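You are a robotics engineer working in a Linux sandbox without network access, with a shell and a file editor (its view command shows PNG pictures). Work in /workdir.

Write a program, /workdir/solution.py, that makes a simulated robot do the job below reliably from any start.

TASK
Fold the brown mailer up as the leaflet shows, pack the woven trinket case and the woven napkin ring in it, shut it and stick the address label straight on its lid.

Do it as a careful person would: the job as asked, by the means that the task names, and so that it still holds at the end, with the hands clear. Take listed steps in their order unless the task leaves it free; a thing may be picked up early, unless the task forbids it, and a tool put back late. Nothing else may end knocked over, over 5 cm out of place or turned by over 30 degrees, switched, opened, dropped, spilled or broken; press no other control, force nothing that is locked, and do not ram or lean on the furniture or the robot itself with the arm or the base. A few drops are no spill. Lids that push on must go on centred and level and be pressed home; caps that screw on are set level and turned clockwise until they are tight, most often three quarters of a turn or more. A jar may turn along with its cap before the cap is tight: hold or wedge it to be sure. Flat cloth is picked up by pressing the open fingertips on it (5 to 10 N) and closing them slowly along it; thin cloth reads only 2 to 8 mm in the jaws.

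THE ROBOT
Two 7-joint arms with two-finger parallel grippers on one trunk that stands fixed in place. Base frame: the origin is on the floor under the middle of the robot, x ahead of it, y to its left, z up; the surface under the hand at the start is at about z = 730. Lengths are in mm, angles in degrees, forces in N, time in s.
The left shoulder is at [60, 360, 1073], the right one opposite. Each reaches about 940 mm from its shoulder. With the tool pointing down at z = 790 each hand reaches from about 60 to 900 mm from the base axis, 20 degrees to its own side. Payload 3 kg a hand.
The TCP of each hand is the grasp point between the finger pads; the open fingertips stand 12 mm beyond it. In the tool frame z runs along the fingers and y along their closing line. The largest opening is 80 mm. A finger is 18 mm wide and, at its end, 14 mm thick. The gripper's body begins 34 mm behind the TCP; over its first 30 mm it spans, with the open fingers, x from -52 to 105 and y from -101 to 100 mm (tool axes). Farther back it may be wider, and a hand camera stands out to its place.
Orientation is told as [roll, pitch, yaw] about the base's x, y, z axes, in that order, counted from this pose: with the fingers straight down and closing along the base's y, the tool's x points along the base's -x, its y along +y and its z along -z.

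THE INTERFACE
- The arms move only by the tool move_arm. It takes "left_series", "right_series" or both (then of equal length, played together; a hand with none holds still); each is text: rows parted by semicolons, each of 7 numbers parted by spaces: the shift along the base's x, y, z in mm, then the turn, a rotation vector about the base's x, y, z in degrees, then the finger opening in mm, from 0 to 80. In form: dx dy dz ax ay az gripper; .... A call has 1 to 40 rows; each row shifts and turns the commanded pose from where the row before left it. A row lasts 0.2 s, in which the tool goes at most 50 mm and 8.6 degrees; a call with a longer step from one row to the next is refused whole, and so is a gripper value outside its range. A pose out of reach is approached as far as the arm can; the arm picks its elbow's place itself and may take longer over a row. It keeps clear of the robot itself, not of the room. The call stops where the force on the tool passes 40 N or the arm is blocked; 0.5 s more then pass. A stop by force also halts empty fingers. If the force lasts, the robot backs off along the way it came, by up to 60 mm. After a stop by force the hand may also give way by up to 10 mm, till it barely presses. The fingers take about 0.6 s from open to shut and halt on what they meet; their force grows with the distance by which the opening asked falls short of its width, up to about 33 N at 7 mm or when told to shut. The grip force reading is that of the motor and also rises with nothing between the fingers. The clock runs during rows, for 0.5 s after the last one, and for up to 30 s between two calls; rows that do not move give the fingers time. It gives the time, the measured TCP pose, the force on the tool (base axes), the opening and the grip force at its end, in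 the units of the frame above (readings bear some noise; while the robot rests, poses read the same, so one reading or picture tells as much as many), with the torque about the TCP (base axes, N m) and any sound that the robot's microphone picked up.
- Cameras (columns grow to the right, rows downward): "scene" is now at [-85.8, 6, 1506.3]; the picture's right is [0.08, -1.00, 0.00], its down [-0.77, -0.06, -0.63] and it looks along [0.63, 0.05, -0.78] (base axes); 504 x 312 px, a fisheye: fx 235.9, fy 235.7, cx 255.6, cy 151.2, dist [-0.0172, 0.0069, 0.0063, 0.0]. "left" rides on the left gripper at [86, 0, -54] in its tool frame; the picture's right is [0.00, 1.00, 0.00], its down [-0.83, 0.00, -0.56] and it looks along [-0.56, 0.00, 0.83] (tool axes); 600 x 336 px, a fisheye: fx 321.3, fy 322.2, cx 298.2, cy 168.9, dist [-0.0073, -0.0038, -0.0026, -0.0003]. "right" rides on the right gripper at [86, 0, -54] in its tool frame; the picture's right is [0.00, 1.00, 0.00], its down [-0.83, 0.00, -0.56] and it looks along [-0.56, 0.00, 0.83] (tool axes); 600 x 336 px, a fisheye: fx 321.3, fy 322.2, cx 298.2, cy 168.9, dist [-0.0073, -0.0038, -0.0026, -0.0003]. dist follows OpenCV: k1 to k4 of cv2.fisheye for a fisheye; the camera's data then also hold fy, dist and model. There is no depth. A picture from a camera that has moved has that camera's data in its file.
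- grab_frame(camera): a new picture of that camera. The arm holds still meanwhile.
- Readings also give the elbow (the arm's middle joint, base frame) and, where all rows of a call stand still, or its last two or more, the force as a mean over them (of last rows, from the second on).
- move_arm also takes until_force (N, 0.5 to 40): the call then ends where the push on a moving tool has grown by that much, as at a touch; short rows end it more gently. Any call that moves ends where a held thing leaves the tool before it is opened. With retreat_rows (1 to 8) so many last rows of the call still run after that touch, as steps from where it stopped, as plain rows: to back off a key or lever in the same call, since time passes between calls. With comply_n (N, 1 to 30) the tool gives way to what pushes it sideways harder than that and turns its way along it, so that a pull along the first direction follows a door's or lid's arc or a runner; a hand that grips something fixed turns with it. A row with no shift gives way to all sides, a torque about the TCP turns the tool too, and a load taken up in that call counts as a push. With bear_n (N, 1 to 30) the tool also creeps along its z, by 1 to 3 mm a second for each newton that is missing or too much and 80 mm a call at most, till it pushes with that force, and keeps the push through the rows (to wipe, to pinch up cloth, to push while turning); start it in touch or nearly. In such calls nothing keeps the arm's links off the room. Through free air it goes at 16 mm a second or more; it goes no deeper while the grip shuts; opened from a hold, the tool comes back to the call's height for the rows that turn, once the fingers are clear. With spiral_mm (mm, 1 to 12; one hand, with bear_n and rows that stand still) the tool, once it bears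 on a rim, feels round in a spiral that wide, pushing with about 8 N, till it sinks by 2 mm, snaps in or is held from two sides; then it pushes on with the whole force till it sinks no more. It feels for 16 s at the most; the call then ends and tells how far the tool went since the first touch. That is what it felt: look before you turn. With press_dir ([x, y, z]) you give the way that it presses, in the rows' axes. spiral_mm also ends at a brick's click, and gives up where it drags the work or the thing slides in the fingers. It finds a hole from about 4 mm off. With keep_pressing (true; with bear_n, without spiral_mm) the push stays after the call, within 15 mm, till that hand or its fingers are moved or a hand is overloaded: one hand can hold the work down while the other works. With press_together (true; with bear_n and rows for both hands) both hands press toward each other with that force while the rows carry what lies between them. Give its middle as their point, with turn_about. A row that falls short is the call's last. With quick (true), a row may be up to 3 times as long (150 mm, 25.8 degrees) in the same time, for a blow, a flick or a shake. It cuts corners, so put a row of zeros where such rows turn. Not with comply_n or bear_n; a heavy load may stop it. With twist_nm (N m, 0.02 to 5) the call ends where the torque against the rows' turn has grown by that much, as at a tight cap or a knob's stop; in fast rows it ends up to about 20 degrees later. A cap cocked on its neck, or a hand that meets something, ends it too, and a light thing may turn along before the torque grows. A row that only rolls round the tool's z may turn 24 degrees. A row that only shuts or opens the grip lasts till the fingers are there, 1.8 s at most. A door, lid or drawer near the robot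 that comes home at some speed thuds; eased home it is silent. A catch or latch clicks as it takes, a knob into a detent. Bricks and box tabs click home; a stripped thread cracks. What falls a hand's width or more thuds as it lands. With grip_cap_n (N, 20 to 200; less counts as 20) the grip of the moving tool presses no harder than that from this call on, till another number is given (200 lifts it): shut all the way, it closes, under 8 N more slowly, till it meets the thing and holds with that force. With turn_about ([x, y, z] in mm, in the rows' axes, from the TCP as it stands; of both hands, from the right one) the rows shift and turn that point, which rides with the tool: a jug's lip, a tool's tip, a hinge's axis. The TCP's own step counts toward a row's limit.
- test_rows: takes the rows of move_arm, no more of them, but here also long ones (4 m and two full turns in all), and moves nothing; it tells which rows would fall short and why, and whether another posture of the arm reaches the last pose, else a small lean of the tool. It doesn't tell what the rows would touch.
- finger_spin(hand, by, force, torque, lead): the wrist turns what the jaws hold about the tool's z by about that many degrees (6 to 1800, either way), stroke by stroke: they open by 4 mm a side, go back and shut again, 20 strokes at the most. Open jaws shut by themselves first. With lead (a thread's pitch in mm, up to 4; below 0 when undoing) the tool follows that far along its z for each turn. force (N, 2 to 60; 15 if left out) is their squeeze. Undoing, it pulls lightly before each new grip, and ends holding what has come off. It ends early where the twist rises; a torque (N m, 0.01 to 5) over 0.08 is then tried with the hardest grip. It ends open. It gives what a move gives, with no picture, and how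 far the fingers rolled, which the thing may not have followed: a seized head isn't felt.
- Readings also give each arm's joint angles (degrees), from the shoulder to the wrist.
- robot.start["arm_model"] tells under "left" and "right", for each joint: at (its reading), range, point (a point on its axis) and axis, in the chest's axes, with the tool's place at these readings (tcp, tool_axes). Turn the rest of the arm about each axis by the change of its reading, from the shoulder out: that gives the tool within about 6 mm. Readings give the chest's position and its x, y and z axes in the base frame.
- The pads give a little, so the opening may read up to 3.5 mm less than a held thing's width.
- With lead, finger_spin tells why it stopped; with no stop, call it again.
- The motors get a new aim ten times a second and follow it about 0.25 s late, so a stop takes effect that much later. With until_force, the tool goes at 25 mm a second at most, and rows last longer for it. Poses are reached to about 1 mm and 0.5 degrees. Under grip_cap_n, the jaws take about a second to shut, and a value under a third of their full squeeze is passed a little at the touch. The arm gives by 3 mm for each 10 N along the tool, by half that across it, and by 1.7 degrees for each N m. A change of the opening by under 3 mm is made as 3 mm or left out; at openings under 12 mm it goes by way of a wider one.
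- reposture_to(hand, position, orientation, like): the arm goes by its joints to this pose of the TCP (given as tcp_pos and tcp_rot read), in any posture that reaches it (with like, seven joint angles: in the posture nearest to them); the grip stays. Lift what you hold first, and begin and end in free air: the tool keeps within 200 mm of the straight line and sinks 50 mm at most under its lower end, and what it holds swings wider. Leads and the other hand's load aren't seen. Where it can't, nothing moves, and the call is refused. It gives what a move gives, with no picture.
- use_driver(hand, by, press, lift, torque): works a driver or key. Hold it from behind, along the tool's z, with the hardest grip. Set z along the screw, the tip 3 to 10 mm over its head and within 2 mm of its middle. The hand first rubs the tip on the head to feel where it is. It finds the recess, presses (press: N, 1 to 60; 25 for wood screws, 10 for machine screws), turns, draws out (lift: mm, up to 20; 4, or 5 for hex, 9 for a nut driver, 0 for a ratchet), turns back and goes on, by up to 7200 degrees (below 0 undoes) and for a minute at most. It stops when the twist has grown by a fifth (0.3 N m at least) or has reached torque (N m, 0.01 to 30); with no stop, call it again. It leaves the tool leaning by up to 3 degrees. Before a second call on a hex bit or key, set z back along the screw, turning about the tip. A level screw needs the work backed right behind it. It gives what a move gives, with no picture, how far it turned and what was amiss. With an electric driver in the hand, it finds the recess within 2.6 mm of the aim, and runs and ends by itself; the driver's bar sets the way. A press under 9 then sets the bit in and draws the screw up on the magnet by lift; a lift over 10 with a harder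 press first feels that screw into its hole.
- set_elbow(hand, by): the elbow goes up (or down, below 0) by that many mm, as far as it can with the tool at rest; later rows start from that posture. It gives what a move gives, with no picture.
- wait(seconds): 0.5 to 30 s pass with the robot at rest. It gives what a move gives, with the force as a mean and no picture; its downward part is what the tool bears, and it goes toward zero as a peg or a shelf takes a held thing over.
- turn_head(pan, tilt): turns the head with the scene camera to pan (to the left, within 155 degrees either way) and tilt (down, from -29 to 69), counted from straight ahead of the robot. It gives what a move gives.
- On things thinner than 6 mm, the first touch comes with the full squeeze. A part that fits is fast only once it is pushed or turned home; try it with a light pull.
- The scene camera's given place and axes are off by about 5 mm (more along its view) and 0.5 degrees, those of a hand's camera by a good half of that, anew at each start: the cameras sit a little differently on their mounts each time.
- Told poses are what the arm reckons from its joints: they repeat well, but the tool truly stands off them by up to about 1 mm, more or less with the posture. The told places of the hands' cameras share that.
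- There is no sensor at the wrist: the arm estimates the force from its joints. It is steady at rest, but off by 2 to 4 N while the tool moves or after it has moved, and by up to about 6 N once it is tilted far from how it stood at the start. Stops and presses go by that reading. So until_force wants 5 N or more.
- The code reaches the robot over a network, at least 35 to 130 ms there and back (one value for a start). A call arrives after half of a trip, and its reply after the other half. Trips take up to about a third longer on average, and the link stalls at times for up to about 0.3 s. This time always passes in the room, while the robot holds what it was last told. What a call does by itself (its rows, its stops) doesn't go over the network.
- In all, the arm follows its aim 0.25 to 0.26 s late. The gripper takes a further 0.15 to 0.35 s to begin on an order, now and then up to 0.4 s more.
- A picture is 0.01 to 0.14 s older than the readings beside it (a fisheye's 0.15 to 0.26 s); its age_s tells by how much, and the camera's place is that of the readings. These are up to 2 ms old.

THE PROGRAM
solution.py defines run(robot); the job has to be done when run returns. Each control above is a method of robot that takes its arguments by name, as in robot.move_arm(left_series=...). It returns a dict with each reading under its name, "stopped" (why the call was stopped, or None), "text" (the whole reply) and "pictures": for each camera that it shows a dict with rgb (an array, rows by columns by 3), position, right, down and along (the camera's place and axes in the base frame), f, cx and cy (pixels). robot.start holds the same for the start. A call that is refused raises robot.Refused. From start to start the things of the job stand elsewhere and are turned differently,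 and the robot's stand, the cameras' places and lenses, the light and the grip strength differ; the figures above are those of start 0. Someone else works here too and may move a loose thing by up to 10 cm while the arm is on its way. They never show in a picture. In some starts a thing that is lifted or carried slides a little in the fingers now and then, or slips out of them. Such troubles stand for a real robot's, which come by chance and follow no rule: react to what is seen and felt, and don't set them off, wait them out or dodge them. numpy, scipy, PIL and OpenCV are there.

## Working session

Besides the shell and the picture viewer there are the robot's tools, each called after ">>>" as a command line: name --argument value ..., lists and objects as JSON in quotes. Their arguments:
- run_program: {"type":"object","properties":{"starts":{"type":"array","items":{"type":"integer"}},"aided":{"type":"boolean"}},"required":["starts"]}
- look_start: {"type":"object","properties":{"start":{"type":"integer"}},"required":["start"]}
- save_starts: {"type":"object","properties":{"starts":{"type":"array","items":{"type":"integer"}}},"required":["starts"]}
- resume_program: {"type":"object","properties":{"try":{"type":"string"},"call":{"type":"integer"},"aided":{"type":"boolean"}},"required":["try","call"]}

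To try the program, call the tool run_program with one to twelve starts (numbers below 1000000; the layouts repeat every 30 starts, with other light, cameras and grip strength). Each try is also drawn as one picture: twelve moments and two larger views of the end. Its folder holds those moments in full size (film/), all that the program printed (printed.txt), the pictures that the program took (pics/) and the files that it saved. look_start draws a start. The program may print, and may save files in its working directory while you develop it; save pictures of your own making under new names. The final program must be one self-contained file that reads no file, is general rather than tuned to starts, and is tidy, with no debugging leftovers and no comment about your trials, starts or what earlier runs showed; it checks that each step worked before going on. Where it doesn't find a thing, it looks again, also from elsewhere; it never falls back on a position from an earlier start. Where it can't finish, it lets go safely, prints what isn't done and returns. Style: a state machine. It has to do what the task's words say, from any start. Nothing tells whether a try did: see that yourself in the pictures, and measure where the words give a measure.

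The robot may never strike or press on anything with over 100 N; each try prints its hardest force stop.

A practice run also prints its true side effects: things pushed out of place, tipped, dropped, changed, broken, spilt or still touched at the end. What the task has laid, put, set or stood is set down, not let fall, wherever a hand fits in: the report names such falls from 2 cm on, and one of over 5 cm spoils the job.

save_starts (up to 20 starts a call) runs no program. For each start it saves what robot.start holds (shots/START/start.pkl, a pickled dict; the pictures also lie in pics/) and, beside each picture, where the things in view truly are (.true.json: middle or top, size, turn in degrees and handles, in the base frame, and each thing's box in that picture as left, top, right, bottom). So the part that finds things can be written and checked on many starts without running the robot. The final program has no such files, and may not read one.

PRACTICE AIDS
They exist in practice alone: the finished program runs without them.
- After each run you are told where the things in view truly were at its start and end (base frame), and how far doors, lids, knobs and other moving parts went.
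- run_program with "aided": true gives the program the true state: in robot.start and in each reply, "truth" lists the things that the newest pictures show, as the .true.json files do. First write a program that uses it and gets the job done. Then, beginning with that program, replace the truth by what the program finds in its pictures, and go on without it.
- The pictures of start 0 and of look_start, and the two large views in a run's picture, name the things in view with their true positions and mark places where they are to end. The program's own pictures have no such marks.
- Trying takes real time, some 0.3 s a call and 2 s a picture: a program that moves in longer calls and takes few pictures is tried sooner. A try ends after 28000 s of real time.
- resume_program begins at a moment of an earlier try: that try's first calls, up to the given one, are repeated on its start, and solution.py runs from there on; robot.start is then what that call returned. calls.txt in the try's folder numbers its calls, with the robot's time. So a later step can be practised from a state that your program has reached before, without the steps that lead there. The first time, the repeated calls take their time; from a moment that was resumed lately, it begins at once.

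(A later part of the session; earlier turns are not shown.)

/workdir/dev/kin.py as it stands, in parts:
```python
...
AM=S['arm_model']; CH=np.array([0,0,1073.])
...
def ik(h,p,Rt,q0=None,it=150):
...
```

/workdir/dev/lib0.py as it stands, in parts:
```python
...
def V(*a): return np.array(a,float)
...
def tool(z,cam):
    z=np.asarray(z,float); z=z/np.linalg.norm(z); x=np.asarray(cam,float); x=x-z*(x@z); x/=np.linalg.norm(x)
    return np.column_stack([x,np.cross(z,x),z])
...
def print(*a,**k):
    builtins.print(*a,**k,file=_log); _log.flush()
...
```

View /workdir/pics/a.png

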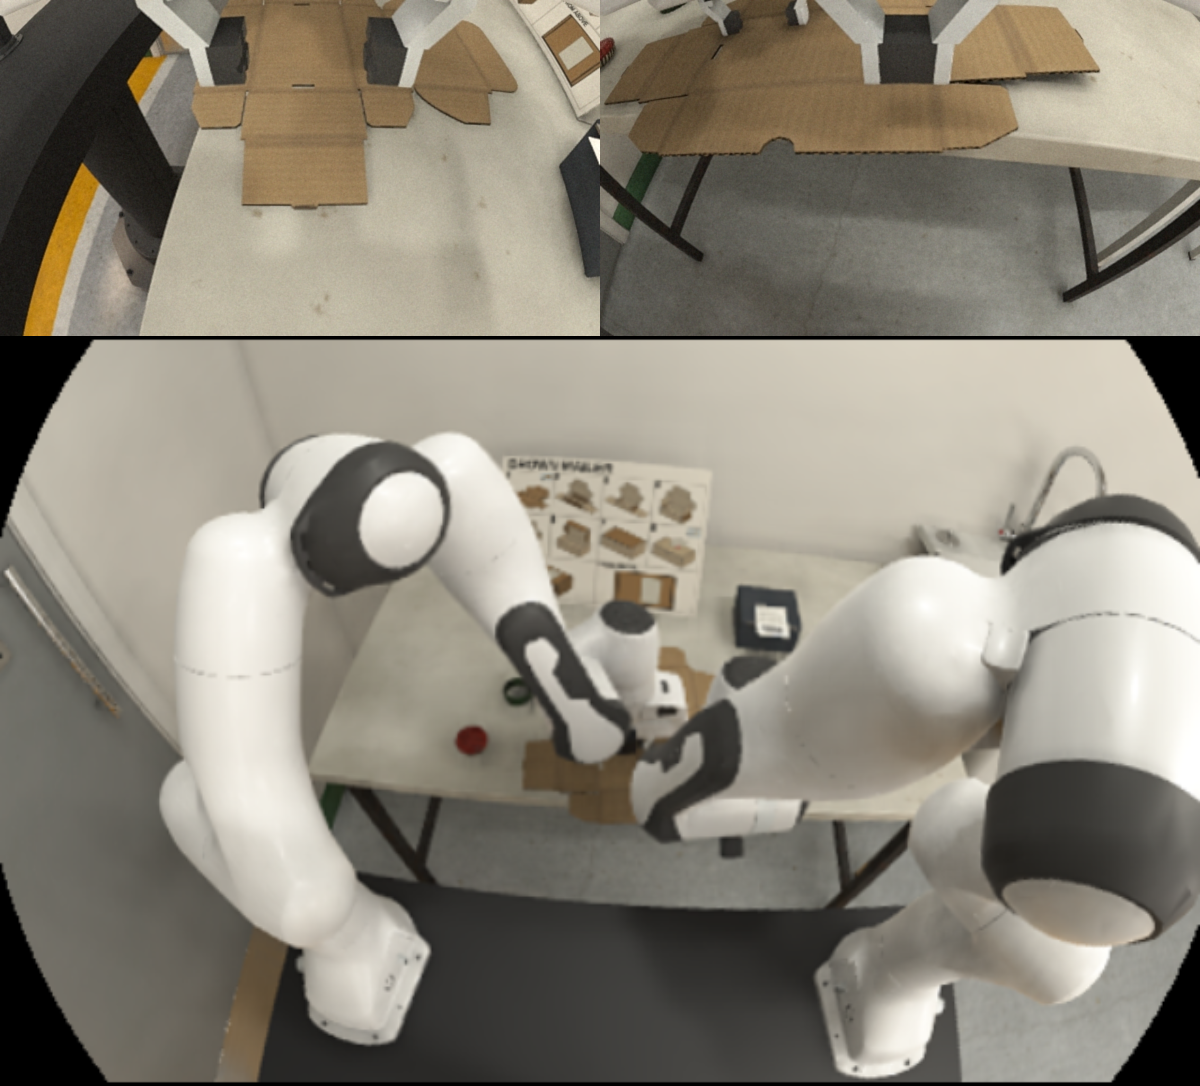

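```bash
cd /workdir; for r in 007 008 009; do echo == $r; (cat runs/${r}_start0/log.txt 2>/dev/null || cat runs/${r}_start0/printed.txt) | cut -c1-170 | head -45; done; sed -n '/def run/,$p' runs/009_start0/solution.py
```

```text
== 007
  t5.2 l cmd [436.7  53.1 880. ] pos [436.0, 52.7, 880.0] rot [0.0, 0.2, -173.4] F [0.3, -1.9, -0.9] gap 50.0 stop None
  t5.2 r cmd [ 433.7 -263.8  880. ] pos [433.7, -263.6, 880.8] rot [0.0, -0.2, 95.5] F [0.8, -0.9, 1.3] gap 40.0 stop None
hold Fr[ 0.4 -0.6  2.3] | 410 -30 731 -84 0  
lift0 Fr[ 0.1 -9.5  0.6] | 410 -29 731 -84 0  Rinner=1.2 Router=2.4 Rtop=1.5
  rel Fr[-0.8  0.6  1.1] | 410 -29 731 -84 0  Rinner=1.2 Router=0.6 Rtop=1.3
   !! ['stops so far: 1, the hardest at 40 N', 'stopped in row 4 (right hand): the force on the tool passed its limit at 40 N (the readings are from after the stop); the 
lift1 Fr[-1.4 -1.   0.3] | 410 -29 731 -84 0  Rinner=1.2 Router=0.6 Rtop=1.3
   !! ['stops so far: 1, the hardest at 40 N']
  rel Fr[-1.5  0.   0.7] | 410 -30 731 -84 0  Rinner=1.2 Router=0.6 Rtop=1.3
   !! ['stops so far: 1, the hardest at 40 N']
lift2 Fr[ 0.  -0.1 -2.2] | 410 -26 731 -85 0  Rinner=1.2 Router=0.7 Rtop=1.1
   !! ['stops so far: 1, the hardest at 40 N']
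  rel Fr[-0.3  0.7 -0.4] | 410 -26 731 -85 0  Rinner=1.2 Router=0.7 Rtop=1.1
   !! ['stops so far: 2, the hardest at 40 N', 'stopped in row 6 (right hand): the force on the tool passed its limit at 40 N (the readings are from after the stop); the 
lift3 Fr[-0.6 -0.8  2.2] | 411 -26 732 -85 0  Rinner=1.2 Router=0.6 Rtop=1.1
   !! ['stops so far: 2, the hardest at 40 N']
  rel Fr[-0.5  1.4  0.8] | 411 -26 732 -85 0  Rinner=1.2 Router=0.6 Rtop=1.1
   !! ['stops so far: 2, the hardest at 40 N']
  t26.6 r cmd [ 277.8 -113.8  810. ] pos [277.4, -114.8, 810.2] rot [0.3, -35.1, 5.3] F [0.2, -1.6, 1.2] gap 0.0 stop None
   !! ['stops so far: 2, the hardest at 40 N']
   !! ['right hand out of reach, approached as far as the arm can: row 2 (row 2: joint 6 at its end (1 is at the shoulder); short by 38.0 mm and 0.0 degrees)', 'stops so 
   !! ['right hand out of reach, approached as far as the arm can: row 1 (row 1: joint 6 at its end (1 is at the shoulder); short by 21.0 mm and 0.0 degrees)', 'stops so 
under Fr[-1.1 -1.5  1.5] | 413 -26 732 -85 0  Router=0.4
   !! ['right hand out of reach, approached as far as the arm can: row 1 (row 1: joint 6 at its end (1 is at the shoulder); short by 34.0 mm and 1.0 degrees)', 'stops so 
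to20 Fr[-0.5 -1.8  2.9] | 413 -26 731 -85 0  Router=0.4
   !! ['right hand out of reach, approached as far as the arm can: row 1 (row 1: joint 6 at its end (1 is at the shoulder); short by 17.0 mm and 1.0 degrees)', 'stops so 
   back to -10 Fr[-2.3 -2.1  1.6] | 413 -26 731 -85 0  Router=0.4
   !! ['right hand out of reach, approached as far as the arm can: row 1 (row 1: joint 6 at its end (1 is at the shoulder); short by 29.0 mm and 1.0 degrees)', 'stops so 
to40 Fr[-2.  -1.2  1. ] | 413 -26 731 -85 0  Router=0.4
   !! ['right hand out of reach, approached as far as the arm can: row 2 (row 2: joint 6 at its end (1 is at the shoulder); short by 7.0 mm and 0.0 degrees)', 'stops so f
   back to -10 Fr[-0.1 -0.7  0.4] | 413 -26 731 -85 0  Router=0.4 Rtop=1.1
   !! ['right hand out of reach, approached as far as the arm can: row 1 (row 1: joint 6 at its end (1 is at the shoulder); short by 35.0 mm and 1.0 degrees)', 'stops so 
to60 Fr[ 0.3 -2.4  2.7] | 413 -26 731 -85 0  Router=0.4 Rtop=1.1
   !! ['right hand out of reach, approached as far as the arm can: row 4 (row 4: joint 6 at its end (1 is at the shoulder); short by 4.0 mm and 0.0 degrees)', 'stops so f
   back to -10 Fr[ 1.1 -0.8  2.7] | 413 -26 732 -85 0  Router=0.3 Rtop=1.1
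   !! ['stops so far: 2, the hardest at 40 N']
to80 Fr[-2.1 -0.6  0.2] | 413 -26 732 -85 1  back=0.9 front=-3.8 LbackEar=1.4 Lwing=1.2 Louter=1.0 RfrontEar=1.4 Router=0.3 Rtop=1.1
   !! ['stops so far: 2, the hardest at 40 N']
   back to 10 Fr[-0.5 -1.8  1.4] | 413 -26 732 -85 1  back=0.9 front=-3.7 LbackEar=1.4 Lwing=1.2 Louter=1.0 RfrontEar=1.4 Router=0.3 Rtop=1.1
   !! ['stops so far: 2, the hardest at 40 N']
to90 Fr[-1.7 -1.3  2. ] | 413 -26 732 -85 1  back=0.9 front=-3.6 LbackEar=1.4 Louter=1.0 RfrontEar=1.4 Rinner=1.1 Router=0.3 Rtop=1.1
   !! ['stops so far: 2, the hardest at 40 N']
   back to 20 Fr[0.8 0.  3.8] | 413 -26 732 -85 1  back=0.9 front=-3.5 LbackEar=1.4 Lwing=1.2 Louter=1.0 RfrontEar=1.4 Router=0.3 Rtop=1.1
   !! ['stops so far: 2, the hardest at 40 N']
to100 Fr[-2.3 -1.8  1.4] | 413 -26 732 -85 1  back=0.9 front=-3.5 LbackEar=1.3 Louter=0.9 RfrontEar=1.4 Rinner=1.1 Router=0.3 Rtop=1.1
== 008
   !! ['right hand out of reach, approached as far as the arm can: row 2 (row 2: joint 6 at its end (1 is at the shoulder); short by 32.0 mm and 0.0 degrees)'] [([281.1, 
   !! off right 32.15084571395861 [ 283.04310687 -108.17075818  722.        ] [ 281.1 -110.6  754. ] [124.3, 51.4, -47.2, 169.3, -0.1, -32.9, 85.7]
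clock: 28.2
left_tcp_pos: [440.0, 23.4, 745.2]
left_tcp_rot: [0.0, 0.2, -173.1]
left_wrist_force: [1.7, -0.1, 0.9]
left_torque: [0.0, 0.14, -0.23]
left_finger_gap: 50.0
left_grasp_force: 0.2
left_joint angles: [23.8, 32.9, 14.0, 131.6, -25.9, 17.8, -112.7]
left_elbow: [271.0, 245.0, 1294.9]
right_tcp_pos: [281.1, -110.6, 754.0]
right_tcp_rot: [0.1, -35.1, 5.7]
right_wrist_force: [-0.8, -0.3, 2.5]
right_torque: [0.0, 0.11, 0.3]
right_finger_gap: 0.0
right_grasp_force: 25.3
right_joint angles: [124.3, 51.4, -47.2, 169.3, -0.1, -32.9, 85.7]
right_elbow: [-49.0, -93.0, 1226.0]
right hand out of reach, approached as far as the arm can: row 2 (row 2: joint 6 at its end (1 is at the shoulder); short by 32.0 mm and 0.0 degrees)
right joints allow a turn about the tool's z of: [50.0, -300.0]
chest position: [0.1, 0.0, 1073.0]
chest axes: [[1.0, 0.0, 0.0], [0.0, 1.0, 0.0], [0.0, 0.0, 1.0]]
head pan, tilt: [4.4, 50.9]
stops so far: 2, the hardest at 40 N
   !! ['right hand out of reach, approached as far as the arm can: row 1 (row 1: joint 6 at its end (1 is at the shoulder); short by 18.0 mm and 0.0 degrees)'] [([292.4, 
   !! off right 38.10179715273585 [ 311.91912311 -105.49201114  722.        ] [ 292.4 -109.3  754.5] [120.0, 49.8, -45.3, 168.3, 3.3, -33.0, 79.8]
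under Fr[-1.  -1.7  1.9] | 413 -26 732 -85 0  Router=0.4
clock: 29.0
left_tcp_pos: [440.1, 23.2, 745.8]
left_tcp_rot: [0.0, 0.2, -173.1]
left_wrist_force: [2.3, -0.3, 0.9]
left_torque: [-0.06, 0.19, -0.24]
left_finger_gap: 50.0
left_grasp_force: 0.0
left_joint angles: [23.8, 32.8, 14.0, 131.6, -25.8, 17.9, -112.8]
left_elbow: [269.9, 245.8, 1294.9]
right_tcp_pos: [292.4, -109.3, 754.5]
right_tcp_rot: [-0.1, -35.0, 5.7]
right_wrist_force: [-1.0, -1.7, 1.9]
right_torque: [0.21, -0.01, 0.21]
right_finger_gap: 0.0
right_grasp_force: 25.9
right_joint angles: [120.0, 49.8, -45.3, 168.3, 3.3, -33.0, 79.8]
right_elbow: [-29.1, -88.9, 1232.9]
== 009
  t3.1 l cmd [ 4.07e+02 -2.00e-01  8.80e+02] pos [406.0, -0.2, 880.4] rot [0.2, 0.1, -83.9] F [0.9, 0.4, 1.0] gap 50.0 stop None
  t3.1 r cmd [ 433.7 -263.8  880. ] pos [433.7, -263.8, 880.6] rot [-0.1, -0.3, 95.6] F [-0.1, -0.5, 2.6] gap 40.0 stop None
hold Fr[0.3 0.9 2. ] Fl[-3.4  3.7 15.3] r[234.9  -0.4 150.7] | 410 -30 731 -84 0  
down Fr[-0.2 -1.4  2.4] Fl[-3.2  2.9 15.8] r[227.7  -0.   12.5] | 410 -31 731 -84 0  
push Fr[  1.  -11.1   0.7] Fl[-3.   2.7 15.1] r[221.2   0.6  13.1] | 410 -31 731 -84 0  
th1 Fr[  0.3 -10.6   0.6] Fl[-2.9  3.1 15.5] r[221.2   0.7  14.4] | 410 -31 731 -84 0  Router=0.7
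th2 Fr[ 0.6 -9.5  0. ] Fl[-3.   3.8 15.4] r[220.7   0.8  17. ] | 410 -30 731 -84 0  Rinner=0.5 Router=1.3 Rtop=0.7
th3 Fr[  1.6 -11.5  -0.2] Fl[-2.8  4.  15.2] r[220.5   0.4  18.9] | 410 -30 731 -84 0  Rinner=1.5 Router=1.3 Rtop=1.6
th4 Fr[-1.2 -1.6  0.1] Fl[-2.7  3.4 14.8] r[216.1   0.6  20.6] | 410 -30 731 -84 0  Rinner=1.2 Rtop=1.1
th5 Fr[-1.3 -1.2  1.2] Fl[-2.3  3.7 14.8] r[ 2.159e+02 -1.000e-01  2.240e+01] | 410 -30 731 -84 0  Rinner=1.2 Rtop=1.1
th6 Fr[-1.2  0.1 -0.6] Fl[-2.5  3.7 15.1] r[215.8   0.7  25. ] | 410 -30 731 -84 0  Rinner=1.2 Rtop=1.1
th8 Fr[-1.3 -2.2 -0.4] Fl[-2.2  3.3 14.6] r[214.1   0.8  28.8] | 410 -30 731 -84 0  Rinner=1.2 Rtop=1.1
th10 Fr[-0.2 -1.3 -0.8] Fl[-2.1  3.5 14.7] r[212.8   1.   33.4] | 410 -30 731 -84 0  Rinner=1.2 Rtop=1.1
th12 Fr[ 0.4 -0.4 -1.9] Fl[-2.1  3.4 14.6] r[212.6   0.6  37.4] | 410 -30 731 -84 0  Rinner=1.2 Rtop=1.1
th15 Fr[-1.3  0.1  0.3] Fl[-2.2  3.5 14.9] r[210.5   0.6  43.5] | 410 -30 731 -84 0  Rinner=1.2 Rtop=1.1
th20 Fr[-0.5 -1.7 -0.8] Fl[-2.4  3.5 15.6] r[208.    1.7  52.9] | 410 -30 731 -84 0  Rinner=1.2 Rtop=1.1
th25 Fr[-0.6 -0.2  0.2] Fl[-2.4  3.6 16.1] r[204.7   0.5  63.4] | 410 -30 731 -84 0  Rinner=1.2 Rtop=1.1
th30 Fr[-0.5 -0.7 -0.7] Fl[-1.8  2.8 14.6] r[200.7   0.6  71.8] | 410 -30 731 -84 0  Rinner=1.1 Rtop=1.1
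th35 Fr[-0.5 -1.4 -1. ] Fl[-1.8  2.7 14.5] r[194.3   0.4  80.5] | 410 -30 731 -84 0  Rinner=1.1 Rtop=1.1
th40 Fr[-0.2 -0.8 -1.1] Fl[-2.3  2.6 15.2] r[188.4   0.2  89.1] | 410 -30 731 -84 0  Rinner=1.1 Rtop=1.1
rel Fr[-0.2  1.2  1.6] Fl[-0.6  2.1 14.5] r[2.594e+02 2.000e-01 1.011e+02] | 410 -30 731 -84 0  Rinner=1.1 Rtop=1.1
def run(robot):
    b=Bot(robot); T=Tr(); T.upd(robot.start); F=Frame(410,-30,-84.2)
    L,R='left','right'
    def S(tag): T.show(b.last,tag+' Fr%s Fl%s r%s'%(b.force(R),b.force(L),np.round(F.M.T@(b.pos(R)-F.o),1)))
    def go(h,u,v,w,Rm=None,g=None,**k): return b.go(h,F.p(u,v,w),Rm,g,verbose=False,**k)
    b.play({L:b.path(L,[(F.p(-30,0,150),F.R(0,0,-90),50)]),R:b.path(R,[(F.p(235,0,150),F.R(0,0,90),40)])})
    b.pic(R)
    go(L,-30,0,22); go(L,-30,0,9,step=1.5); S('hold')
    go(R,228,0,20); go(R,228,0,12,step=1.5); S('down')
    go(R,218.5,0,12,step=1.5); S('push')
    Lh=212-93.3
    for th in [1,2,3,4,5,6,8,10,12,15,20,25,30,35,40]:
        t=math.radians(th)
        go(R,93.3+(Lh-2.5-min(th,10)*0.35)*math.cos(t)+9,0,12+Lh*math.sin(t),step=1.5); S('th%d'%th)
    b.pic(L); b.pic(R); b.pic('scene')
    go(R,260,0,100); S('rel')
```

```bash
cd /workdir/dev; cat > ikt.py <<'E'
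from kin import *
import builtins
np.set_printoptions(precision=0,suppress=True)
rng=np.random.default_rng(0)
def best(h,p,R,n=12):
    out=[]
    for k in range(n):
        q0=np.array(AM[h]['at'])+ (rng.normal(size=7)*40 if k else 0)
        q,e,m,pt=ik(h,p,R,q0,80)
        if e<1: out.append((m,q,pt[3]))
    out.sort(key=lambda a:-a[0]); return out[:1]
for x,y in[(230,-30),(290,-30),(290,60),(380,-30)]:
    for nm,z,cam in [('down',(0,0,-1),(-1,0,0)),('fw15',(.26,0,-.97),(-1,0,0)),('fw30',(.5,0,-.87),(-1,0,0)),('fw45',(.7,0,-.7),(-1,0,0)),('fw30in30',(.45,.45,-.77),(-1,0,0)),('fw30in60',(.45,.77,-.45),(-1,0,0)),('fw45in90',(.7,.7,0),(-1,0,0))]:
        for m,q,e in best('right',V(x,y,735),tool(z,cam)): builtins.print(x,y,nm,q,'margin %.0f'%m,e)
E
time python3 ikt.py
```

```text
230 -30 down [-40. -52. 123. 147.  93.  42.   3.] margin 27 [-107. -128. 1230.]
230 -30 fw15 [106.  34. -19. 148.  83.  -4.   7.] margin 26 [  20. -119. 1290.]
230 -30 fw30 [121.  43. -25. 151.  68. -13.  33.] margin 20 [ -47. -110. 1254.]
230 -30 fw45 [-21. -71. 137. 148.  82.   7.  45.] margin 26 [-217. -192. 1118.]
230 -30 fw30in30 [-151.  -28. -151.  154. -155.   43. -147.] margin 9 [ 224. -222. 1320.]
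230 -30 fw30in60 [ -34.   74.   43.  158.  155.   60. -173.] margin 9 [ 358. -491. 1100.]
230 -30 fw45in90 [ -11.   82.   26.  154.  132.  108. -147.] margin 17 [ 384. -384. 1044.]
290 -30 down [-48. -58. 120. 143.  92.  47.  -2.] margin 31 [ -82.  -97. 1204.]
290 -30 fw15 [-42. -61. 125. 144.  99.  31.  -0.] margin 30 [-118. -111. 1187.]
290 -30 fw30 [128.  54. -40. 140. 109.   2.  -9.] margin 34 [ -79.  -96. 1205.]
290 -30 fw45 [-44. -61. 135. 155.  21. -14.  85.] margin 19 [-117. -105. 1174.]
290 -30 fw30in30 [  -2.   38.   44.  150. -159.   42. -167.] margin 5 [ 304. -309. 1284.]
290 -30 fw30in60 [ -29.   63.   46.  153.  157.   55. -160.] margin 7 [ 359. -455. 1164.]
290 -30 fw45in90 [ -16.   76.   29.  151.  134.   99. -141.] margin 23 [ 383. -411. 1079.]
290 60 down [-55. -55. 125. 130.  80.  43.  11.] margin 39 [ -50.  -86. 1213.]
290 60 fw15 [-49. -59. 128. 133.  82.  28.  16.] margin 36 [ -87.  -95. 1194.]
290 60 fw30 [127.  55. -42. 136.  61.   4.  37.] margin 37 [ -72.  -92. 1204.]
290 60 fw45 [-43. -65. 131. 141.  24.  -1.  81.] margin 32 [-122. -103. 1159.]
290 60 fw30in30 [-33. -77. 124. 136. 150.  31. -15.] margin 14 [-171. -130. 1098.]
290 60 fw45in90 [ 108.   56.  -22.  140. -133.   86.  -68.] margin 31 [  -4.  -61. 1189.]
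380 -30 down [-71. -52. 128. 134.  79.  39.  -6.] margin 36 [  31.  -75. 1230.]
380 -30 fw15 [-61. -59. 127. 136.  94.  28.  -9.] margin 37 [ -27.  -69. 1193.]
380 -30 fw30 [-53. -69. 128. 135. 109.  19. -11.] margin 30 [ -79.  -72. 1140.]
380 -30 fw45 [-61. -64. 132. 149.   8. -21.  84.] margin 12 [ -35.  -60. 1162.]
380 -30 fw30in30 [-52. -68. 124. 142. 156.  42. -42.] margin 8 [ -76.  -72. 1147.]
380 -30 fw30in60 [  -4.   43.   34.  145.  155.   54. -128.] margin 9 [ 327. -335. 1259.]
380 -30 fw45in90 [ 115.   71.  -35.  144. -135.   84.  -46.] margin 28 [ -32.  -49. 1111.]
real	0m12.376s
user	0m12.280s
sys	0m0.108s
```

```bash
cd /workdir/dev; cat > lib1.py <<'E'
import numpy as np, cv2, math, json, pickle, time, builtins, os, sys
from scipy.spatial.transform import Rotation as Rot
_log=open('log.txt','w') if 'runs' in os.getcwd() else sys.stdout
def print(*a,**k):
    builtins.print(*a,**k,file=_log); _log.flush()
np.set_printoptions(precision=1,suppress=True)
L,R='left','right'
R0=np.diag([-1.,1.,-1.])
def V(*a): return np.array(a,float)
def rpy(r=0,p=0,y=0): return Rot.from_euler('xyz',[r,p,y],degrees=True).as_matrix()@R0
def rot(axis,deg):
    a=np.asarray(axis,float); return Rot.from_rotvec(a/np.linalg.norm(a)*math.radians(deg)).as_matrix()
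def sin(d): return math.sin(math.radians(d))
def cos(d): return math.cos(math.radians(d))
U,Vv,W=np.eye(3)
def hand(cam,lean=0,to=None):
    """fingers down, camera toward cam (angle from +u, or vector), body leaned toward `to`"""
    x=V(cos(cam),sin(cam),0) if np.isscalar(cam) else np.asarray(cam,float)
    M=np.column_stack([x,np.cross(-W,x),-W])
    if lean: M=rot(np.cross(W,V(cos(to),sin(to),0) if np.isscalar(to) else to),lean)@M
    return M
def at(p,M,c=(0,0,12.3),g=None): return (np.asarray(p,float)-M@np.asarray(c,float),M,g)
def low(M): return V(-9*np.sign(round(M[2,0],3)),0,12.3)
SHT={'brown mailer ':'','right ':'R','left ':'L',' wall':'','wall ':'','lid wing':'wing','tuck flap':'tuck',' ear':'Ear'}
def short(n):
    for a,c in SHT.items(): n=n.replace(a,c)
    return n
class Bot:
    def __init__(s,robot):
        s.r=robot; s.last=robot.start; s.p={};s.R={};s.g={}; s.T={}; s.fresh=set(); s.n=0
        for h in(L,R): s.sync(h); s.g[h]=min(80,max(0,s.last[h+'_finger_gap']))
        s.take(s.last); s.M=np.eye(3); s.o=V(0,0,730)
    def take(s,rep):
        s.last=rep; s.fresh=set()
        for t in rep.get('truth') or []: s.T[t['name']]=t; s.fresh.add(t['name'])
        s.extra=[l for l in rep['text'].split('\n') if l.split(':')[0] not in rep and not l.startswith(('stops so far','left joints allow','right joints allow'))]
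        return rep
    def frame(s,x=None,y=None,yaw=None):
        if x is None: m=s.T['brown mailer']; x,y,yaw=m['centre'][0],m['centre'][1],m['yaw']
        s.o=V(x,y,730); s.M=rot(W,yaw)
    def sync(s,h): s.p[h]=np.array(s.last[h+'_tcp_pos'],float); s.R[h]=rpy(*s.last[h+'_tcp_rot'])
    def pos(s,h): return s.M.T@(np.array(s.last[h+'_tcp_pos'],float)-s.o)
    def cmd(s,h): return s.M.T@(s.p[h]-s.o)
    def ori(s,h): return s.M.T@s.R[h]
    def force(s,h): return s.M.T@np.array(s.last[h+'_wrist_force'],float)
    def ang(s,n):
        for k,t in s.T.items():
            if short(k)==n: return t['now']
    def path(s,h,wps,step,ang):
        out=[];p,M,g=s.p[h],s.R[h],s.g[h]
        for w in wps:
            w=tuple(w)+(None,)*(3-len(w))
            p1=p if w[0] is None else s.o+s.M@np.array(w[0],float); M1=M if w[1] is None else s.M@w[1]; g=g if w[2] is None else w[2]
            rv=Rot.from_matrix(M1@M.T).as_rotvec()
            n=max(1,int(math.ceil(max(np.linalg.norm(p1-p)/step,np.degrees(np.linalg.norm(rv))/ang)-1e-6)))
            for i in range(1,n+1): out.append((p+(p1-p)*i/n,Rot.from_rotvec(rv*i/n).as_matrix()@M,g))
            p,M=p1,M1
        return out
    def mv(s,left=None,right=None,step=45,ang=8,**kw):
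        paths={h:s.path(h,w,step,ang) for h,w in((L,left),(R,right)) if w}
        n=max(len(v) for v in paths.values())
        paths={h:v+[v[-1]]*(n-len(v)) for h,v in paths.items()}
        for k in range(0,n,40):
            args={}
            for h,v in paths.items():
                rows=[]
                for p,M,g in v[k:k+40]:
                    d=p-s.p[h]; a=Rot.from_matrix(M@s.R[h].T).as_rotvec(degrees=True)
                    rows.append(' '.join('%.3f'%x for x in [*d,*a,g])); s.p[h],s.R[h],s.g[h]=p,M,g
                args[h+'_series']='; '.join(rows)
            s.take(s.r.move_arm(**args,**kw)); s.n+=1
            if s.extra and not(kw.get('until_force') and s.last['stopped'] and 'limit' not in s.last['stopped']): print('   !!',[l[:230] for l in s.extra],*[np.array(s.last[h+'_joint angles']) for h in paths])
            reset=any('measured one' in l or 'out of reach' in l for l in s.extra)
            if s.last['stopped'] and not kw.get('until_force'):
                for h in(L,R): s.sync(h)
            elif reset or s.last['stopped']:
                for h in paths: s.sync(h)
            for h in paths:
                e=np.linalg.norm(s.cmd(h)-s.pos(h))
                if e>9 and not kw.get('bear_n'): print('   !! off',h,s.cmd(h),s.pos(h),s.last[h+'_joint angles'])
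            if s.last['stopped']: break
        return s.last
    def go(s,h,*wps,**kw): return s.mv(**{h:list(wps)},**kw)
    def by(s,h,d,**kw): return s.go(h,(s.cmd(h)+np.asarray(d,float),),**kw)
    def pic(s,cam): s.n+=1; return s.take(s.r.grab_frame(camera=cam))['pictures'][cam]
    def wait(s,t): s.n+=1; return s.take(s.r.wait(seconds=t))
    def S(s,tag='',hs=(L,R),th=1.5):
        m=s.T.get('brown mailer')
        print('%d t%.0f'%(s.n,s.last['clock']),tag,*['%s%s F%s'%(h[0],s.pos(h),np.round(s.force(h)).astype(int)) for h in hs],'|',*([*[int(x) for x in m['centre']],int(m['yaw']),m['tilt'],'' if 'brown mailer' in s.fresh else '(old)'] if m else []),' '.join('%s=%.0f'%(short(n),t['now']) if abs(t['now'])>8 else '%s=%.1f'%(short(n),t['now']) for n,t in sorted(s.T.items()) if 'now' in t and n in s.fresh and abs(t['now'])>th))
    def J(s): print('   J',*[np.round(s.last[h+'_joint angles']).astype(int) for h in(L,R)],'elb',*[np.round(s.last[h+'_elbow']).astype(int) for h in(L,R)])
E
cat > e12.py <<'E'
def run(robot):
    b=Bot(robot); b.frame()
    H=hand(-90,35,90); P=hand(-90)
    b.mv([at((-110,60,130),hand(-90,20,90),g=60),at((-5,42,40),H,low(H))],[at((90,-110,130),P,g=40),at((0,-128,40),P)]); b.J()
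    b.pic(R)
    b.go(L,at((-5,42,8),H,low(H))); b.go(L,at((-5,42,-2),H,low(H)),step=1.5); b.S('hold')
    face=(-9,0,12.3)
    b.go(R,at((0,-116,-12),P,face))
    b.go(R,at((0,-98,-12),P,face),step=1,until_force=8); b.S('touch')
    v0=b.pos(R)[1]+9+57
    def pt(th,pre=0,ov=12):
        if th<=90: return at((0,v0-(57-pre)*cos(th)-1.4*sin(th),57*sin(th)-ov),P,face)
        r=57-ov
        return at((0,v0-r*cos(th)-1.4*sin(th),1.4+r*sin(th)-1.4*cos(th)),P,face)
    def Pt(t): return pt(t,max(0,3.5-max(0,t-30)/10))
    b.go(R,Pt(0),step=1); b.S('pre')
    cur=0
    for top in(5,10,20,40):
        b.go(R,*[Pt(t) for t in np.arange(cur+2.5,top+.1,2.5)],step=4); b.S('to%d'%top); cur=top
    for top in [60,90,105,120]:
        b.go(R,*[Pt(t) for t in np.linspace(cur,top,int((top-cur)/5)+1)[1:]]); b.S('to%d'%top)
        cur=max(25,top-55)
        b.go(R,*[pt(t,0,14) for t in np.linspace(top,cur,6)[1:]]); b.S('   back to %d'%cur)
    b.wait(5); b.S('wait'); b.J()
    b.pic('scene')
E
cat lib1.py e12.py > ../solution.py
```

```text
(no output)
```

>>> run_program --starts '[0]' --aided true

```text
start 0: the program ran to its end; ended at 40 s after 21 calls; force stops 0; side effects: order box is still touched; picture: runs/015_start0/film.png
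truly, at the start (base frame, mm): brown mailer middle [410.0, -30.0, 731.0], turned -84.0 degrees; woven trinket case middle [421.0, 275.0, 741.0], turned -167.0 degrees; brown mailer inside top [414.0, -30.0, 733.0], turned -84.0 degrees; woven napkin ring middle [534.0, 216.0, 740.0], turned 26.0 degrees; address label middle [689.0, -242.0, 805.0], turned -92.0 degrees; label feeder middle [732.0, -243.0, 767.0], turned -92.0 degrees; brown mailer right lid wing middle [578.0, -116.0, 731.0], turned to 0.0 degrees (shut 90.0, open 0.0); brown mailer right back ear middle [499.0, -134.0, 731.0], turned to 0.0 degrees (shut 90.0, open 0.0); brown mailer right inner wall middle [429.0, -214.0, 731.0], turned to -0.0 degrees (shut 90.0, open 0.0); brown mailer right wall top middle [425.0, -183.0, 731.0], turned to -0.0 degrees (shut 90.0, open 0.0); brown mailer right outer wall middle [422.0, -152.0, 731.0], turned to -0.0 degrees (shut 90.0, open 0.0); brown mailer lid middle [567.0, -14.0, 731.0], turned to -0.0 degrees (shut 90.0, open 0.0); brown mailer tuck flap middle [642.0, -6.0, 731.0], turned to -0.0 degrees (shut 90.0, open 0.0); brown mailer back wall middle [489.0, -22.0, 731.0], turned to -0.0 degrees (shut 90.0, open 0.0); brown mailer right front ear middle [343.0, -150.0, 731.0], turned to -0.0 degrees (shut 90.0, open 0.0); brown mailer left lid wing middle [557.0, 88.0, 731.0], turned to 0.0 degrees (shut 90.0, open 0.0)
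truly, at the end (base frame, mm): brown mailer middle [417.0, -30.0, 731.0], turned -84.0 degrees; woven trinket case middle [421.0, 275.0, 741.0], turned -167.0 degrees; brown mailer inside top [421.0, -30.0, 733.0], turned -84.0 degrees; woven napkin ring middle [534.0, 216.0, 740.0], turned 26.0 degrees; address label middle [689.0, -242.0, 805.0], turned -92.0 degrees; brown mailer back wall middle [496.0, -22.0, 731.0], turned to 0.0 degrees (shut 90.0, open 0.0); brown mailer front wall middle [337.0, -39.0, 732.0], turned to 0.2 degrees (shut 90.0, open 0.0); brown mailer left back ear middle [483.0, 90.0, 732.0], turned to 0.0 degrees (shut 90.0, open 0.0); brown mailer left front ear middle [327.0, 73.0, 732.0], turned to 0.0 degrees (shut 90.0, open 0.0); brown mailer left outer wall middle [404.0, 91.0, 732.0], turned to 0.0 degrees (shut 90.0, open 0.0); brown mailer lid middle [574.0, -14.0, 731.0], turned to -0.0 degrees (shut 90.0, open 0.0); brown mailer right front ear middle [350.0, -150.0, 732.0], turned to 0.0 degrees (shut 90.0, open 0.0); brown mailer right back ear middle [507.0, -134.0, 732.0], turned to 0.0 degrees (shut 90.0, open 0.0); brown mailer right outer wall middle [429.0, -152.0, 732.0], turned to 0.0 degrees (shut 90.0, open 0.0); brown mailer left wall top middle [401.0, 123.0, 732.0], turned to -0.0 degrees (shut 90.0, open 0.0); brown mailer left lid wing middle [564.0, 88.0, 732.0], turned to 0.0 degrees (shut 90.0, open 0.0)
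truly, parts that move: brown mailer right lid wing turns from 90 (shut) to 0 (open) degrees: 0 at the start, 0 to 0 on the way, 0 at the end; brown mailer right back ear turns from 90 (shut) to 0 (open) degrees: 0 at the start, 0 to 0 on the way, 0 at the end; brown mailer right inner wall turns from 90 (shut) to 0 (open) degrees: -0 at the start, -0 to -0 on the way, -0 at the end; brown mailer right wall top turns from 90 (shut) to 0 (open) degrees: -0 at the start, -0 to -0 on the way, -0 at the end; brown mailer right outer wall turns from 90 (shut) to 0 (open) degrees: -0 at the start, -0 to -0 on the way, 0 at the end; brown mailer lid turns from 90 (shut) to 0 (open) degrees: -0 at the start, -0 to -0 on the way, -0 at the end; brown mailer tuck flap turns from 90 (shut) to 0 (open) degrees: -0 at the start, -0 to -0 on the way, -0 at the end; brown mailer back wall turns from 90 (shut) to 0 (open) degrees: -0 at the start, -0 to 0.1 on the way, 0 at the end
```

```bash
cd /workdir; dev/L 330
```

```text
13:15:48
== 015_start0
   J [ 23  40  15 106  15  62  33] [ 33  16  15 156 -26  10  68] elb [ 296  235 1262] [ 185 -252 1355]
4 t6 hold l[-5.1 41.2 17.5] F[-3 -2 15] r[   0.6 -128.2   52.1] F[ 0 -1  2] | 410 -30 731 -84 0  
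6 t10 touch l[-4.6 43.1 18. ] F[2 2 2] r[   0.7 -115.1    0.3] F[ 0 -2  0] | 412 -31 732 -84 0  
7 t11 pre l[-4.6 43.1 18. ] F[1 3 1] r[  -0.3 -111.5    0.6] F[ 1 -2  1] | 416 -30 732 -84 0  
8 t12 to5 l[-4.5 42.9 18. ] F[1 2 3] r[  -0.1 -111.5    5.3] F[ 0 -1  0] | 416 -30 731 -84 0  
9 t13 to10 l[-4.6 43.1 18. ] F[1 2 2] r[   0.  -110.9    9.9] F[ 0 -1  0] | 416 -30 732 -84 0  
10 t15 to20 l[-4.5 42.9 18. ] F[2 1 2] r[  -0.1 -108.5   19.8] F[ 0 -1  0] | 417 -30 731 -84 0  
11 t17 to40 l[-4.5 42.9 18. ] F[2 1 2] r[  -0.2 -100.3   36.5] F[ 0 -1  0] | 417 -30 731 -84 0  
12 t18 to60 l[-4.5 43.  18. ] F[1 0 2] r[ -0.4 -87.2  49.9] F[ 1 -2 -1] | 417 -30 731 -84 0  
13 t20    back to 25 l[-4.5 43.  18. ] F[1 0 2] r[  -1.  -110.4   22.4] F[1 0 2] | 417 -30 731 -84 0  
14 t23 to90 l[-4.5 42.9 18. ] F[1 0 2] r[ -0.2 -59.6  56.9] F[ 0 -2  1] | 417 -30 731 -84 0  
15 t25    back to 35 l[-4.5 43.  18. ] F[2 1 2] r[  -0.4 -105.7   31.1] F[1 1 3] | 417 -30 731 -84 0  
16 t28 to105 l[-5.8 47.7 18.5] F[ 1 11 -2] r[ -1.1 -50.3  57.8] F[  0 -13   3] | 417 -30 732 -84 0  
17 t30    back to 50 l[-4.6 43.  18.1] F[1 3 0] r[ -0.8 -96.3  42. ] F[2 1 2] | 417 -30 731 -84 0  
18 t33 to120 l[-7.1 51.4 18.1] F[ 1 20 -6] r[ -2.4 -43.6  56.9] F[  0 -22   8] | 417 -30 732 -84 0  
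19 t34    back to 65 l[-4.5 42.7 18. ] F[0 2 0] r[ -0.5 -83.2  50.4] F[0 1 3] | 417 -30 731 -84 0  
20 t40 wait l[-4.4 42.8 18. ] F[0 2 1] r[ -0.7 -83.3  50.4] F[0 0 2] | 417 -30 731 -84 0  
   J [ 24  45  15 104  15  59  32] [ 28  19  17 150 -25  13  63] elb [ 309  228 1238] [ 207 -255 1345]
```

```bash
cd /workdir/dev; cat > e13.py <<'E'
def run(robot):
    b=Bot(robot); b.frame()
    edge=b.o[0]<430
    H=hand(90,15,90); P=hand(-90)
    b.mv([at((-110,60,130),hand(180),g=60),at((-5,42,40),H,low(H))],[at((90,-110,130),P,g=40),at((0,-128,40),P)]); b.J()
    b.pic(R)
    face=(-9,0,12.3)
    def hold(dv=0,w=-3.5): b.go(L,at((-5,42+dv,w),H,low(H)),step=1.5)
    b.go(L,at((-5,42,8),H,low(H)))
    v0=-51.5
    def pt(th,pre=0,ov=12,z=0):
        if th<=90: return at((0,v0-(57-pre)*cos(th)-1.4*sin(th),z+57*sin(th)-ov),P,face)
        r=57-ov
        return at((0,v0-r*cos(th)-1.4*sin(th),1.4+r*sin(th)-1.4*cos(th)),P,face)
    if edge:
        hold(); b.S('hold')
        b.go(R,at((0,-114,-12),P,face))
        def Pt(t): return pt(t,max(0,4.5-max(0,t-20)/10))
        b.go(R,Pt(0),step=1); b.S('pre')
        cur=0
    else:
        b.go(R,at((0,-112,3.5),P,face)); b.go(R,at((0,-112,-4),P,face),step=0.5,until_force=5); b.S('touch'); z0=b.pos(R)[2]-12.3
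        b.go(R,at((0,-112,z0-0.7),P,face),step=0.5)
        hold(); b.S('hold')
        v0=-55
        ok=False
        for k,(pre,up) in enumerate([(2,4),(3.5,4),(3.5,4),(5,4)]):
            hold(-3.5-pre); b.S('push%d'%pre)
            b.go(R,at((0,-112,z0+up),P,face),step=1); b.S(' up')
            hold(-1); b.go(R,at((0,-112,z0+1.2),P,face),step=1.5); b.go(R,at((0,-112,z0-0.7),P,face),step=0.5); b.S(' down',th=0.3)
            hold(-3.5-pre); b.S(' push',th=0.3)
            for t in(4,8,14):
                b.go(R,pt(t,0,0,z0),step=1.5); b.S('  to%d'%t,th=0.3)
            if b.ang('front')>9: ok=True; break
            hold(-1); b.go(R,at((0,-112,z0+14),P,face)); b.go(R,at((0,-112,z0+1.2),P,face),step=2); b.go(R,at((0,-112,z0-0.7),P,face),step=0.5); b.S(' down',th=0.3)
        if not ok: return
        v0-=pre
        def Pt(t): return pt(t,max(0,pre-max(0,t-20)/10),min(12,(t-14)*0.3))
        cur=14
    for top in(5,10,20,40):
        if top>cur: b.go(R,*[Pt(t) for t in np.arange(cur+2,top+.1,2)],step=4); b.S('to%d'%top); cur=top
    for top in [60,90]:
        b.go(R,*[Pt(t) for t in np.linspace(cur,top,int((top-cur)/5)+1)[1:]]); b.S('to%d'%top)
        cur=max(25,top-55)
        b.go(R,*[pt(t,0,14) for t in np.linspace(top,cur,6)[1:]]); b.S('   back to %d'%cur)
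    if b.ang('front')<40: return
    b.mv([(b.cmd(L)+V(0,0,80),),at((-60,-51,110),hand(180),g=60)],[(b.cmd(R)+V(0,-10,60),),at((220,-60,140),hand(0))])
    b.frame(); b.pic(R)
    G=hand(180); 
    def pin(th,r=24,g=None): 
        M=rot(U,-(th-90))@G
        return at((-45,-51.5-r*cos(th),1.4+r*sin(th)),M,g=g)
    b.go(L,pin(90,70),pin(90)); b.S('open'); 
    for top in(90,105,115,122):
        b.go(L,(None,None,0),grip_cap_n=200); b.S('shut')
        if top>90: b.go(L,pin(top),ang=4); b.S('pin%d'%top); b.go(L,pin(90),ang=4)
        b.go(L,(None,None,50)); b.S('   open')
    b.wait(5); b.S('wait'); b.J()
    b.pic('scene')
E
cat lib1.py e13.py > ../solution.py
```

```text
(no output)
```

>>> run_program --starts '[0,6]' --aided true

```text
start 0: the program ran to its end; ended at 22 s after 14 calls; force stops 1, the hardest at 40 N; side effects: order box is still touched; picture: runs/016_start0/film.png
truly, at the start (base frame, mm): brown mailer middle [410.0, -30.0, 731.0], turned -84.0 degrees; woven trinket case middle [421.0, 275.0, 741.0], turned -167.0 degrees; brown mailer inside top [414.0, -30.0, 733.0], turned -84.0 degrees; woven napkin ring middle [534.0, 216.0, 740.0], turned 26.0 degrees; address label middle [689.0, -242.0, 805.0], turned -92.0 degrees; label feeder middle [732.0, -243.0, 767.0], turned -92.0 degrees; brown mailer right lid wing middle [578.0, -116.0, 731.0], turned to 0.0 degrees (shut 90.0, open 0.0); brown mailer right back ear middle [499.0, -134.0, 731.0], turned to 0.0 degrees (shut 90.0, open 0.0); brown mailer right inner wall middle [429.0, -214.0, 731.0], turned to -0.0 degrees (shut 90.0, open 0.0); brown mailer right wall top middle [425.0, -183.0, 731.0], turned to -0.0 degrees (shut 90.0, open 0.0); brown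 mailer right outer wall middle [422.0, -152.0, 731.0], turned to -0.0 degrees (shut 90.0, open 0.0); brown mailer lid middle [567.0, -14.0, 731.0], turned to -0.0 degrees (shut 90.0, open 0.0); brown mailer tuck flap middle [642.0, -6.0, 731.0], turned to -0.0 degrees (shut 90.0, open 0.0); brown mailer back wall middle [489.0, -22.0, 731.0], turned to -0.0 degrees (shut 90.0, open 0.0); brown mailer right front ear middle [343.0, -150.0, 731.0], turned to -0.0 degrees (shut 90.0, open 0.0); brown mailer left lid wing middle [557.0, 88.0, 731.0], turned to 0.0 degrees (shut 90.0, open 0.0)
truly, at the end (base frame, mm): brown mailer middle [414.0, -31.0, 731.0], turned -84.0 degrees; woven trinket case middle [421.0, 275.0, 741.0], turned -167.0 degrees; brown mailer inside top [418.0, -31.0, 733.0], turned -84.0 degrees; woven napkin ring middle [534.0, 216.0, 740.0], turned 26.0 degrees; address label middle [689.0, -242.0, 805.0], turned -92.0 degrees; brown mailer back wall middle [494.0, -22.0, 731.0], turned to -0.0 degrees (shut 90.0, open 0.0); brown mailer front wall middle [335.0, -39.0, 732.0], turned to 1.0 degrees (shut 90.0, open 0.0); brown mailer left back ear middle [481.0, 89.0, 732.0], turned to 0.1 degrees (shut 90.0, open 0.0); brown mailer left outer wall middle [401.0, 90.0, 732.0], turned to 0.4 degrees (shut 90.0, open 0.0); brown mailer lid middle [572.0, -14.0, 732.0], turned to 0.1 degrees (shut 90.0, open 0.0); brown mailer right back ear middle [505.0, -134.0, 732.0], turned to 0.0 degrees (shut 90.0, open 0.0); brown mailer right outer wall middle [427.0, -152.0, 732.0], turned to 0.3 degrees (shut 90.0, open 0.0); brown mailer left front ear middle [324.0, 72.0, 732.0], turned to -0.0 degrees (shut 90.0, open 0.0); brown mailer right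 front ear middle [348.0, -151.0, 732.0], turned to -0.0 degrees (shut 90.0, open 0.0); brown mailer left wall top middle [398.0, 122.0, 732.0], turned to -0.0 degrees (shut 90.0, open 0.0); brown mailer left lid wing middle [561.0, 88.0, 732.0], turned to 0.0 degrees (shut 90.0, open 0.0)
truly, parts that move: brown mailer right lid wing turns from 90 (shut) to 0 (open) degrees: 0 at the start, 0 to 0 on the way, 0 at the end; brown mailer right back ear turns from 90 (shut) to 0 (open) degrees: 0 at the start, 0 to 0 on the way, 0 at the end; brown mailer right inner wall turns from 90 (shut) to 0 (open) degrees: -0 at the start, -0 to -0 on the way, -0 at the end; brown mailer right wall top turns from 90 (shut) to 0 (open) degrees: -0 at the start, -0 to -0 on the way, -0 at the end; brown mailer right outer wall turns from 90 (shut) to 0 (open) degrees: -0 at the start, -0 to 0.4 on the way, 0.3 at the end; brown mailer lid turns from 90 (shut) to 0 (open) degrees: -0 at the start, -0 to 0.1 on the way, 0.1 at the end; brown mailer tuck flap turns from 90 (shut) to 0 (open) degrees: -0 at the start, -0 to -0 on the way, -0 at the end; brown mailer back wall turns from 90 (shut) to 0 (open) degrees: -0 at the start, -0 to 4.6 on the way, -0 at the end

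start 6: the program ran to its end; ended at 105 s after 60 calls; force stops 3, the hardest at 40 N; side effects: order box is still touched; picture: runs/016_start6/film.png
truly, at the start (base frame, mm): brown mailer middle [512.0, 32.0, 731.0], turned -102.0 degrees; woven trinket case middle [609.0, 308.0, 741.0], turned -114.0 degrees; brown mailer inside top [516.0, 31.0, 733.0], turned -102.0 degrees; woven napkin ring middle [449.0, 258.0, 740.0], turned 131.0 degrees; address label middle [588.0, -306.0, 805.0], turned -97.0 degrees; brown mailer right back ear middle [565.0, -95.0, 731.0], turned to 0.0 degrees (shut 90.0, open 0.0); brown mailer right wall top middle [480.0, -119.0, 731.0], turned to -0.0 degrees (shut 90.0, open 0.0); brown mailer right outer wall middle [486.0, -88.0, 731.0], turned to -0.0 degrees (shut 90.0, open 0.0); brown mailer right inner wall middle [473.0, -149.0, 731.0], turned to -0.0 degrees (shut 90.0, open 0.0); brown mailer right lid wing middle [646.0, -102.0, 731.0], turned to 0.0 degrees (shut 90.0, open 0.0); brown mailer right front ear middle [411.0, -62.0, 731.0], turned to -0.0 degrees (shut 90.0, open 0.0); brown mailer back wall middle [590.0, 15.0, 731.0], turned to -0.0 degrees (shut 90.0, open 0.0); label feeder middle [631.0, -312.0, 767.0], turned -97.0 degrees; brown mailer lid middle [667.0, -1.0, 731.0], turned to -0.0 degrees (shut 90.0, open 0.0); brown mailer left inner wall middle [550.0, 213.0, 731.0], turned to -0.0 degrees (shut 90.0, open 0.0); brown mailer front wall middle [434.0, 48.0, 731.0], turned to 0.0 degrees (shut 90.0, open 0.0)
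truly, at the end (base frame, mm): brown mailer middle [508.0, 31.0, 731.0], turned -102.0 degrees; woven trinket case middle [609.0, 308.0, 741.0], turned -114.0 degrees; brown mailer inside top [512.0, 31.0, 733.0], turned -102.0 degrees; woven napkin ring middle [449.0, 258.0, 740.0], turned 131.0 degrees; address label middle [588.0, -306.0, 805.0], turned -97.0 degrees; brown mailer back wall middle [587.0, 15.0, 732.0], turned to 0.0 degrees (shut 90.0, open 0.0); brown mailer front wall middle [430.0, 47.0, 732.0], turned to 0.1 degrees (shut 90.0, open 0.0); brown mailer left back ear middle [608.0, 126.0, 732.0], turned to 0.1 degrees (shut 90.0, open 0.0); brown mailer left outer wall middle [533.0, 151.0, 732.0], turned to 0.3 degrees (shut 90.0, open 0.0); brown mailer lid middle [664.0, 0.0, 732.0], turned to -0.0 degrees (shut 90.0, open 0.0); brown mailer left front ear middle [454.0, 157.0, 732.0], turned to 0.0 degrees (shut 90.0, open 0.0); brown mailer right back ear middle [563.0, -94.0, 732.0], turned to 0.1 degrees (shut 90.0, open 0.0); brown mailer right front ear middle [409.0, -63.0, 732.0], turned to 0.0 degrees (shut 90.0, open 0.0); brown mailer right outer wall middle [484.0, -88.0, 732.0], turned to 0.1 degrees (shut 90.0, open 0.0); brown mailer left wall top middle [539.0, 182.0, 732.0], turned to -0.0 degrees (shut 90.0, open 0.0); brown mailer left lid wing middle [685.0, 100.0, 732.0], turned to 0.0 degrees (shut 90.0, open 0.0)
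truly, parts that move: brown mailer right back ear turns from 90 (shut) to 0 (open) degrees: 0 at the start, 0 to 0.1 on the way, 0.1 at the end; brown mailer right wall top turns from 90 (shut) to 0 (open) degrees: -0 at the start, -0 to -0 on the way, -0 at the end; brown mailer right outer wall turns from 90 (shut) to 0 (open) degrees: -0 at the start, -0 to 0.2 on the way, 0.1 at the end; brown mailer right inner wall turns from 90 (shut) to 0 (open) degrees: -0 at the start, -0 to -0 on the way, -0 at the end; brown mailer right lid wing turns from 90 (shut) to 0 (open) degrees: 0 at the start, 0 to 0 on the way, 0 at the end; brown mailer right front ear turns from 90 (shut) to 0 (open) degrees: -0 at the start, -0 to -0 on the way, 0 at the end; brown mailer back wall turns from 90 (shut) to 0 (open) degrees: -0 at the start, -0 to 0.1 on the way, 0 at the end; brown mailer lid turns from 90 (shut) to 0 (open) degrees: -0 at the start, -0.1 to -0 on the way, -0 at the end
```

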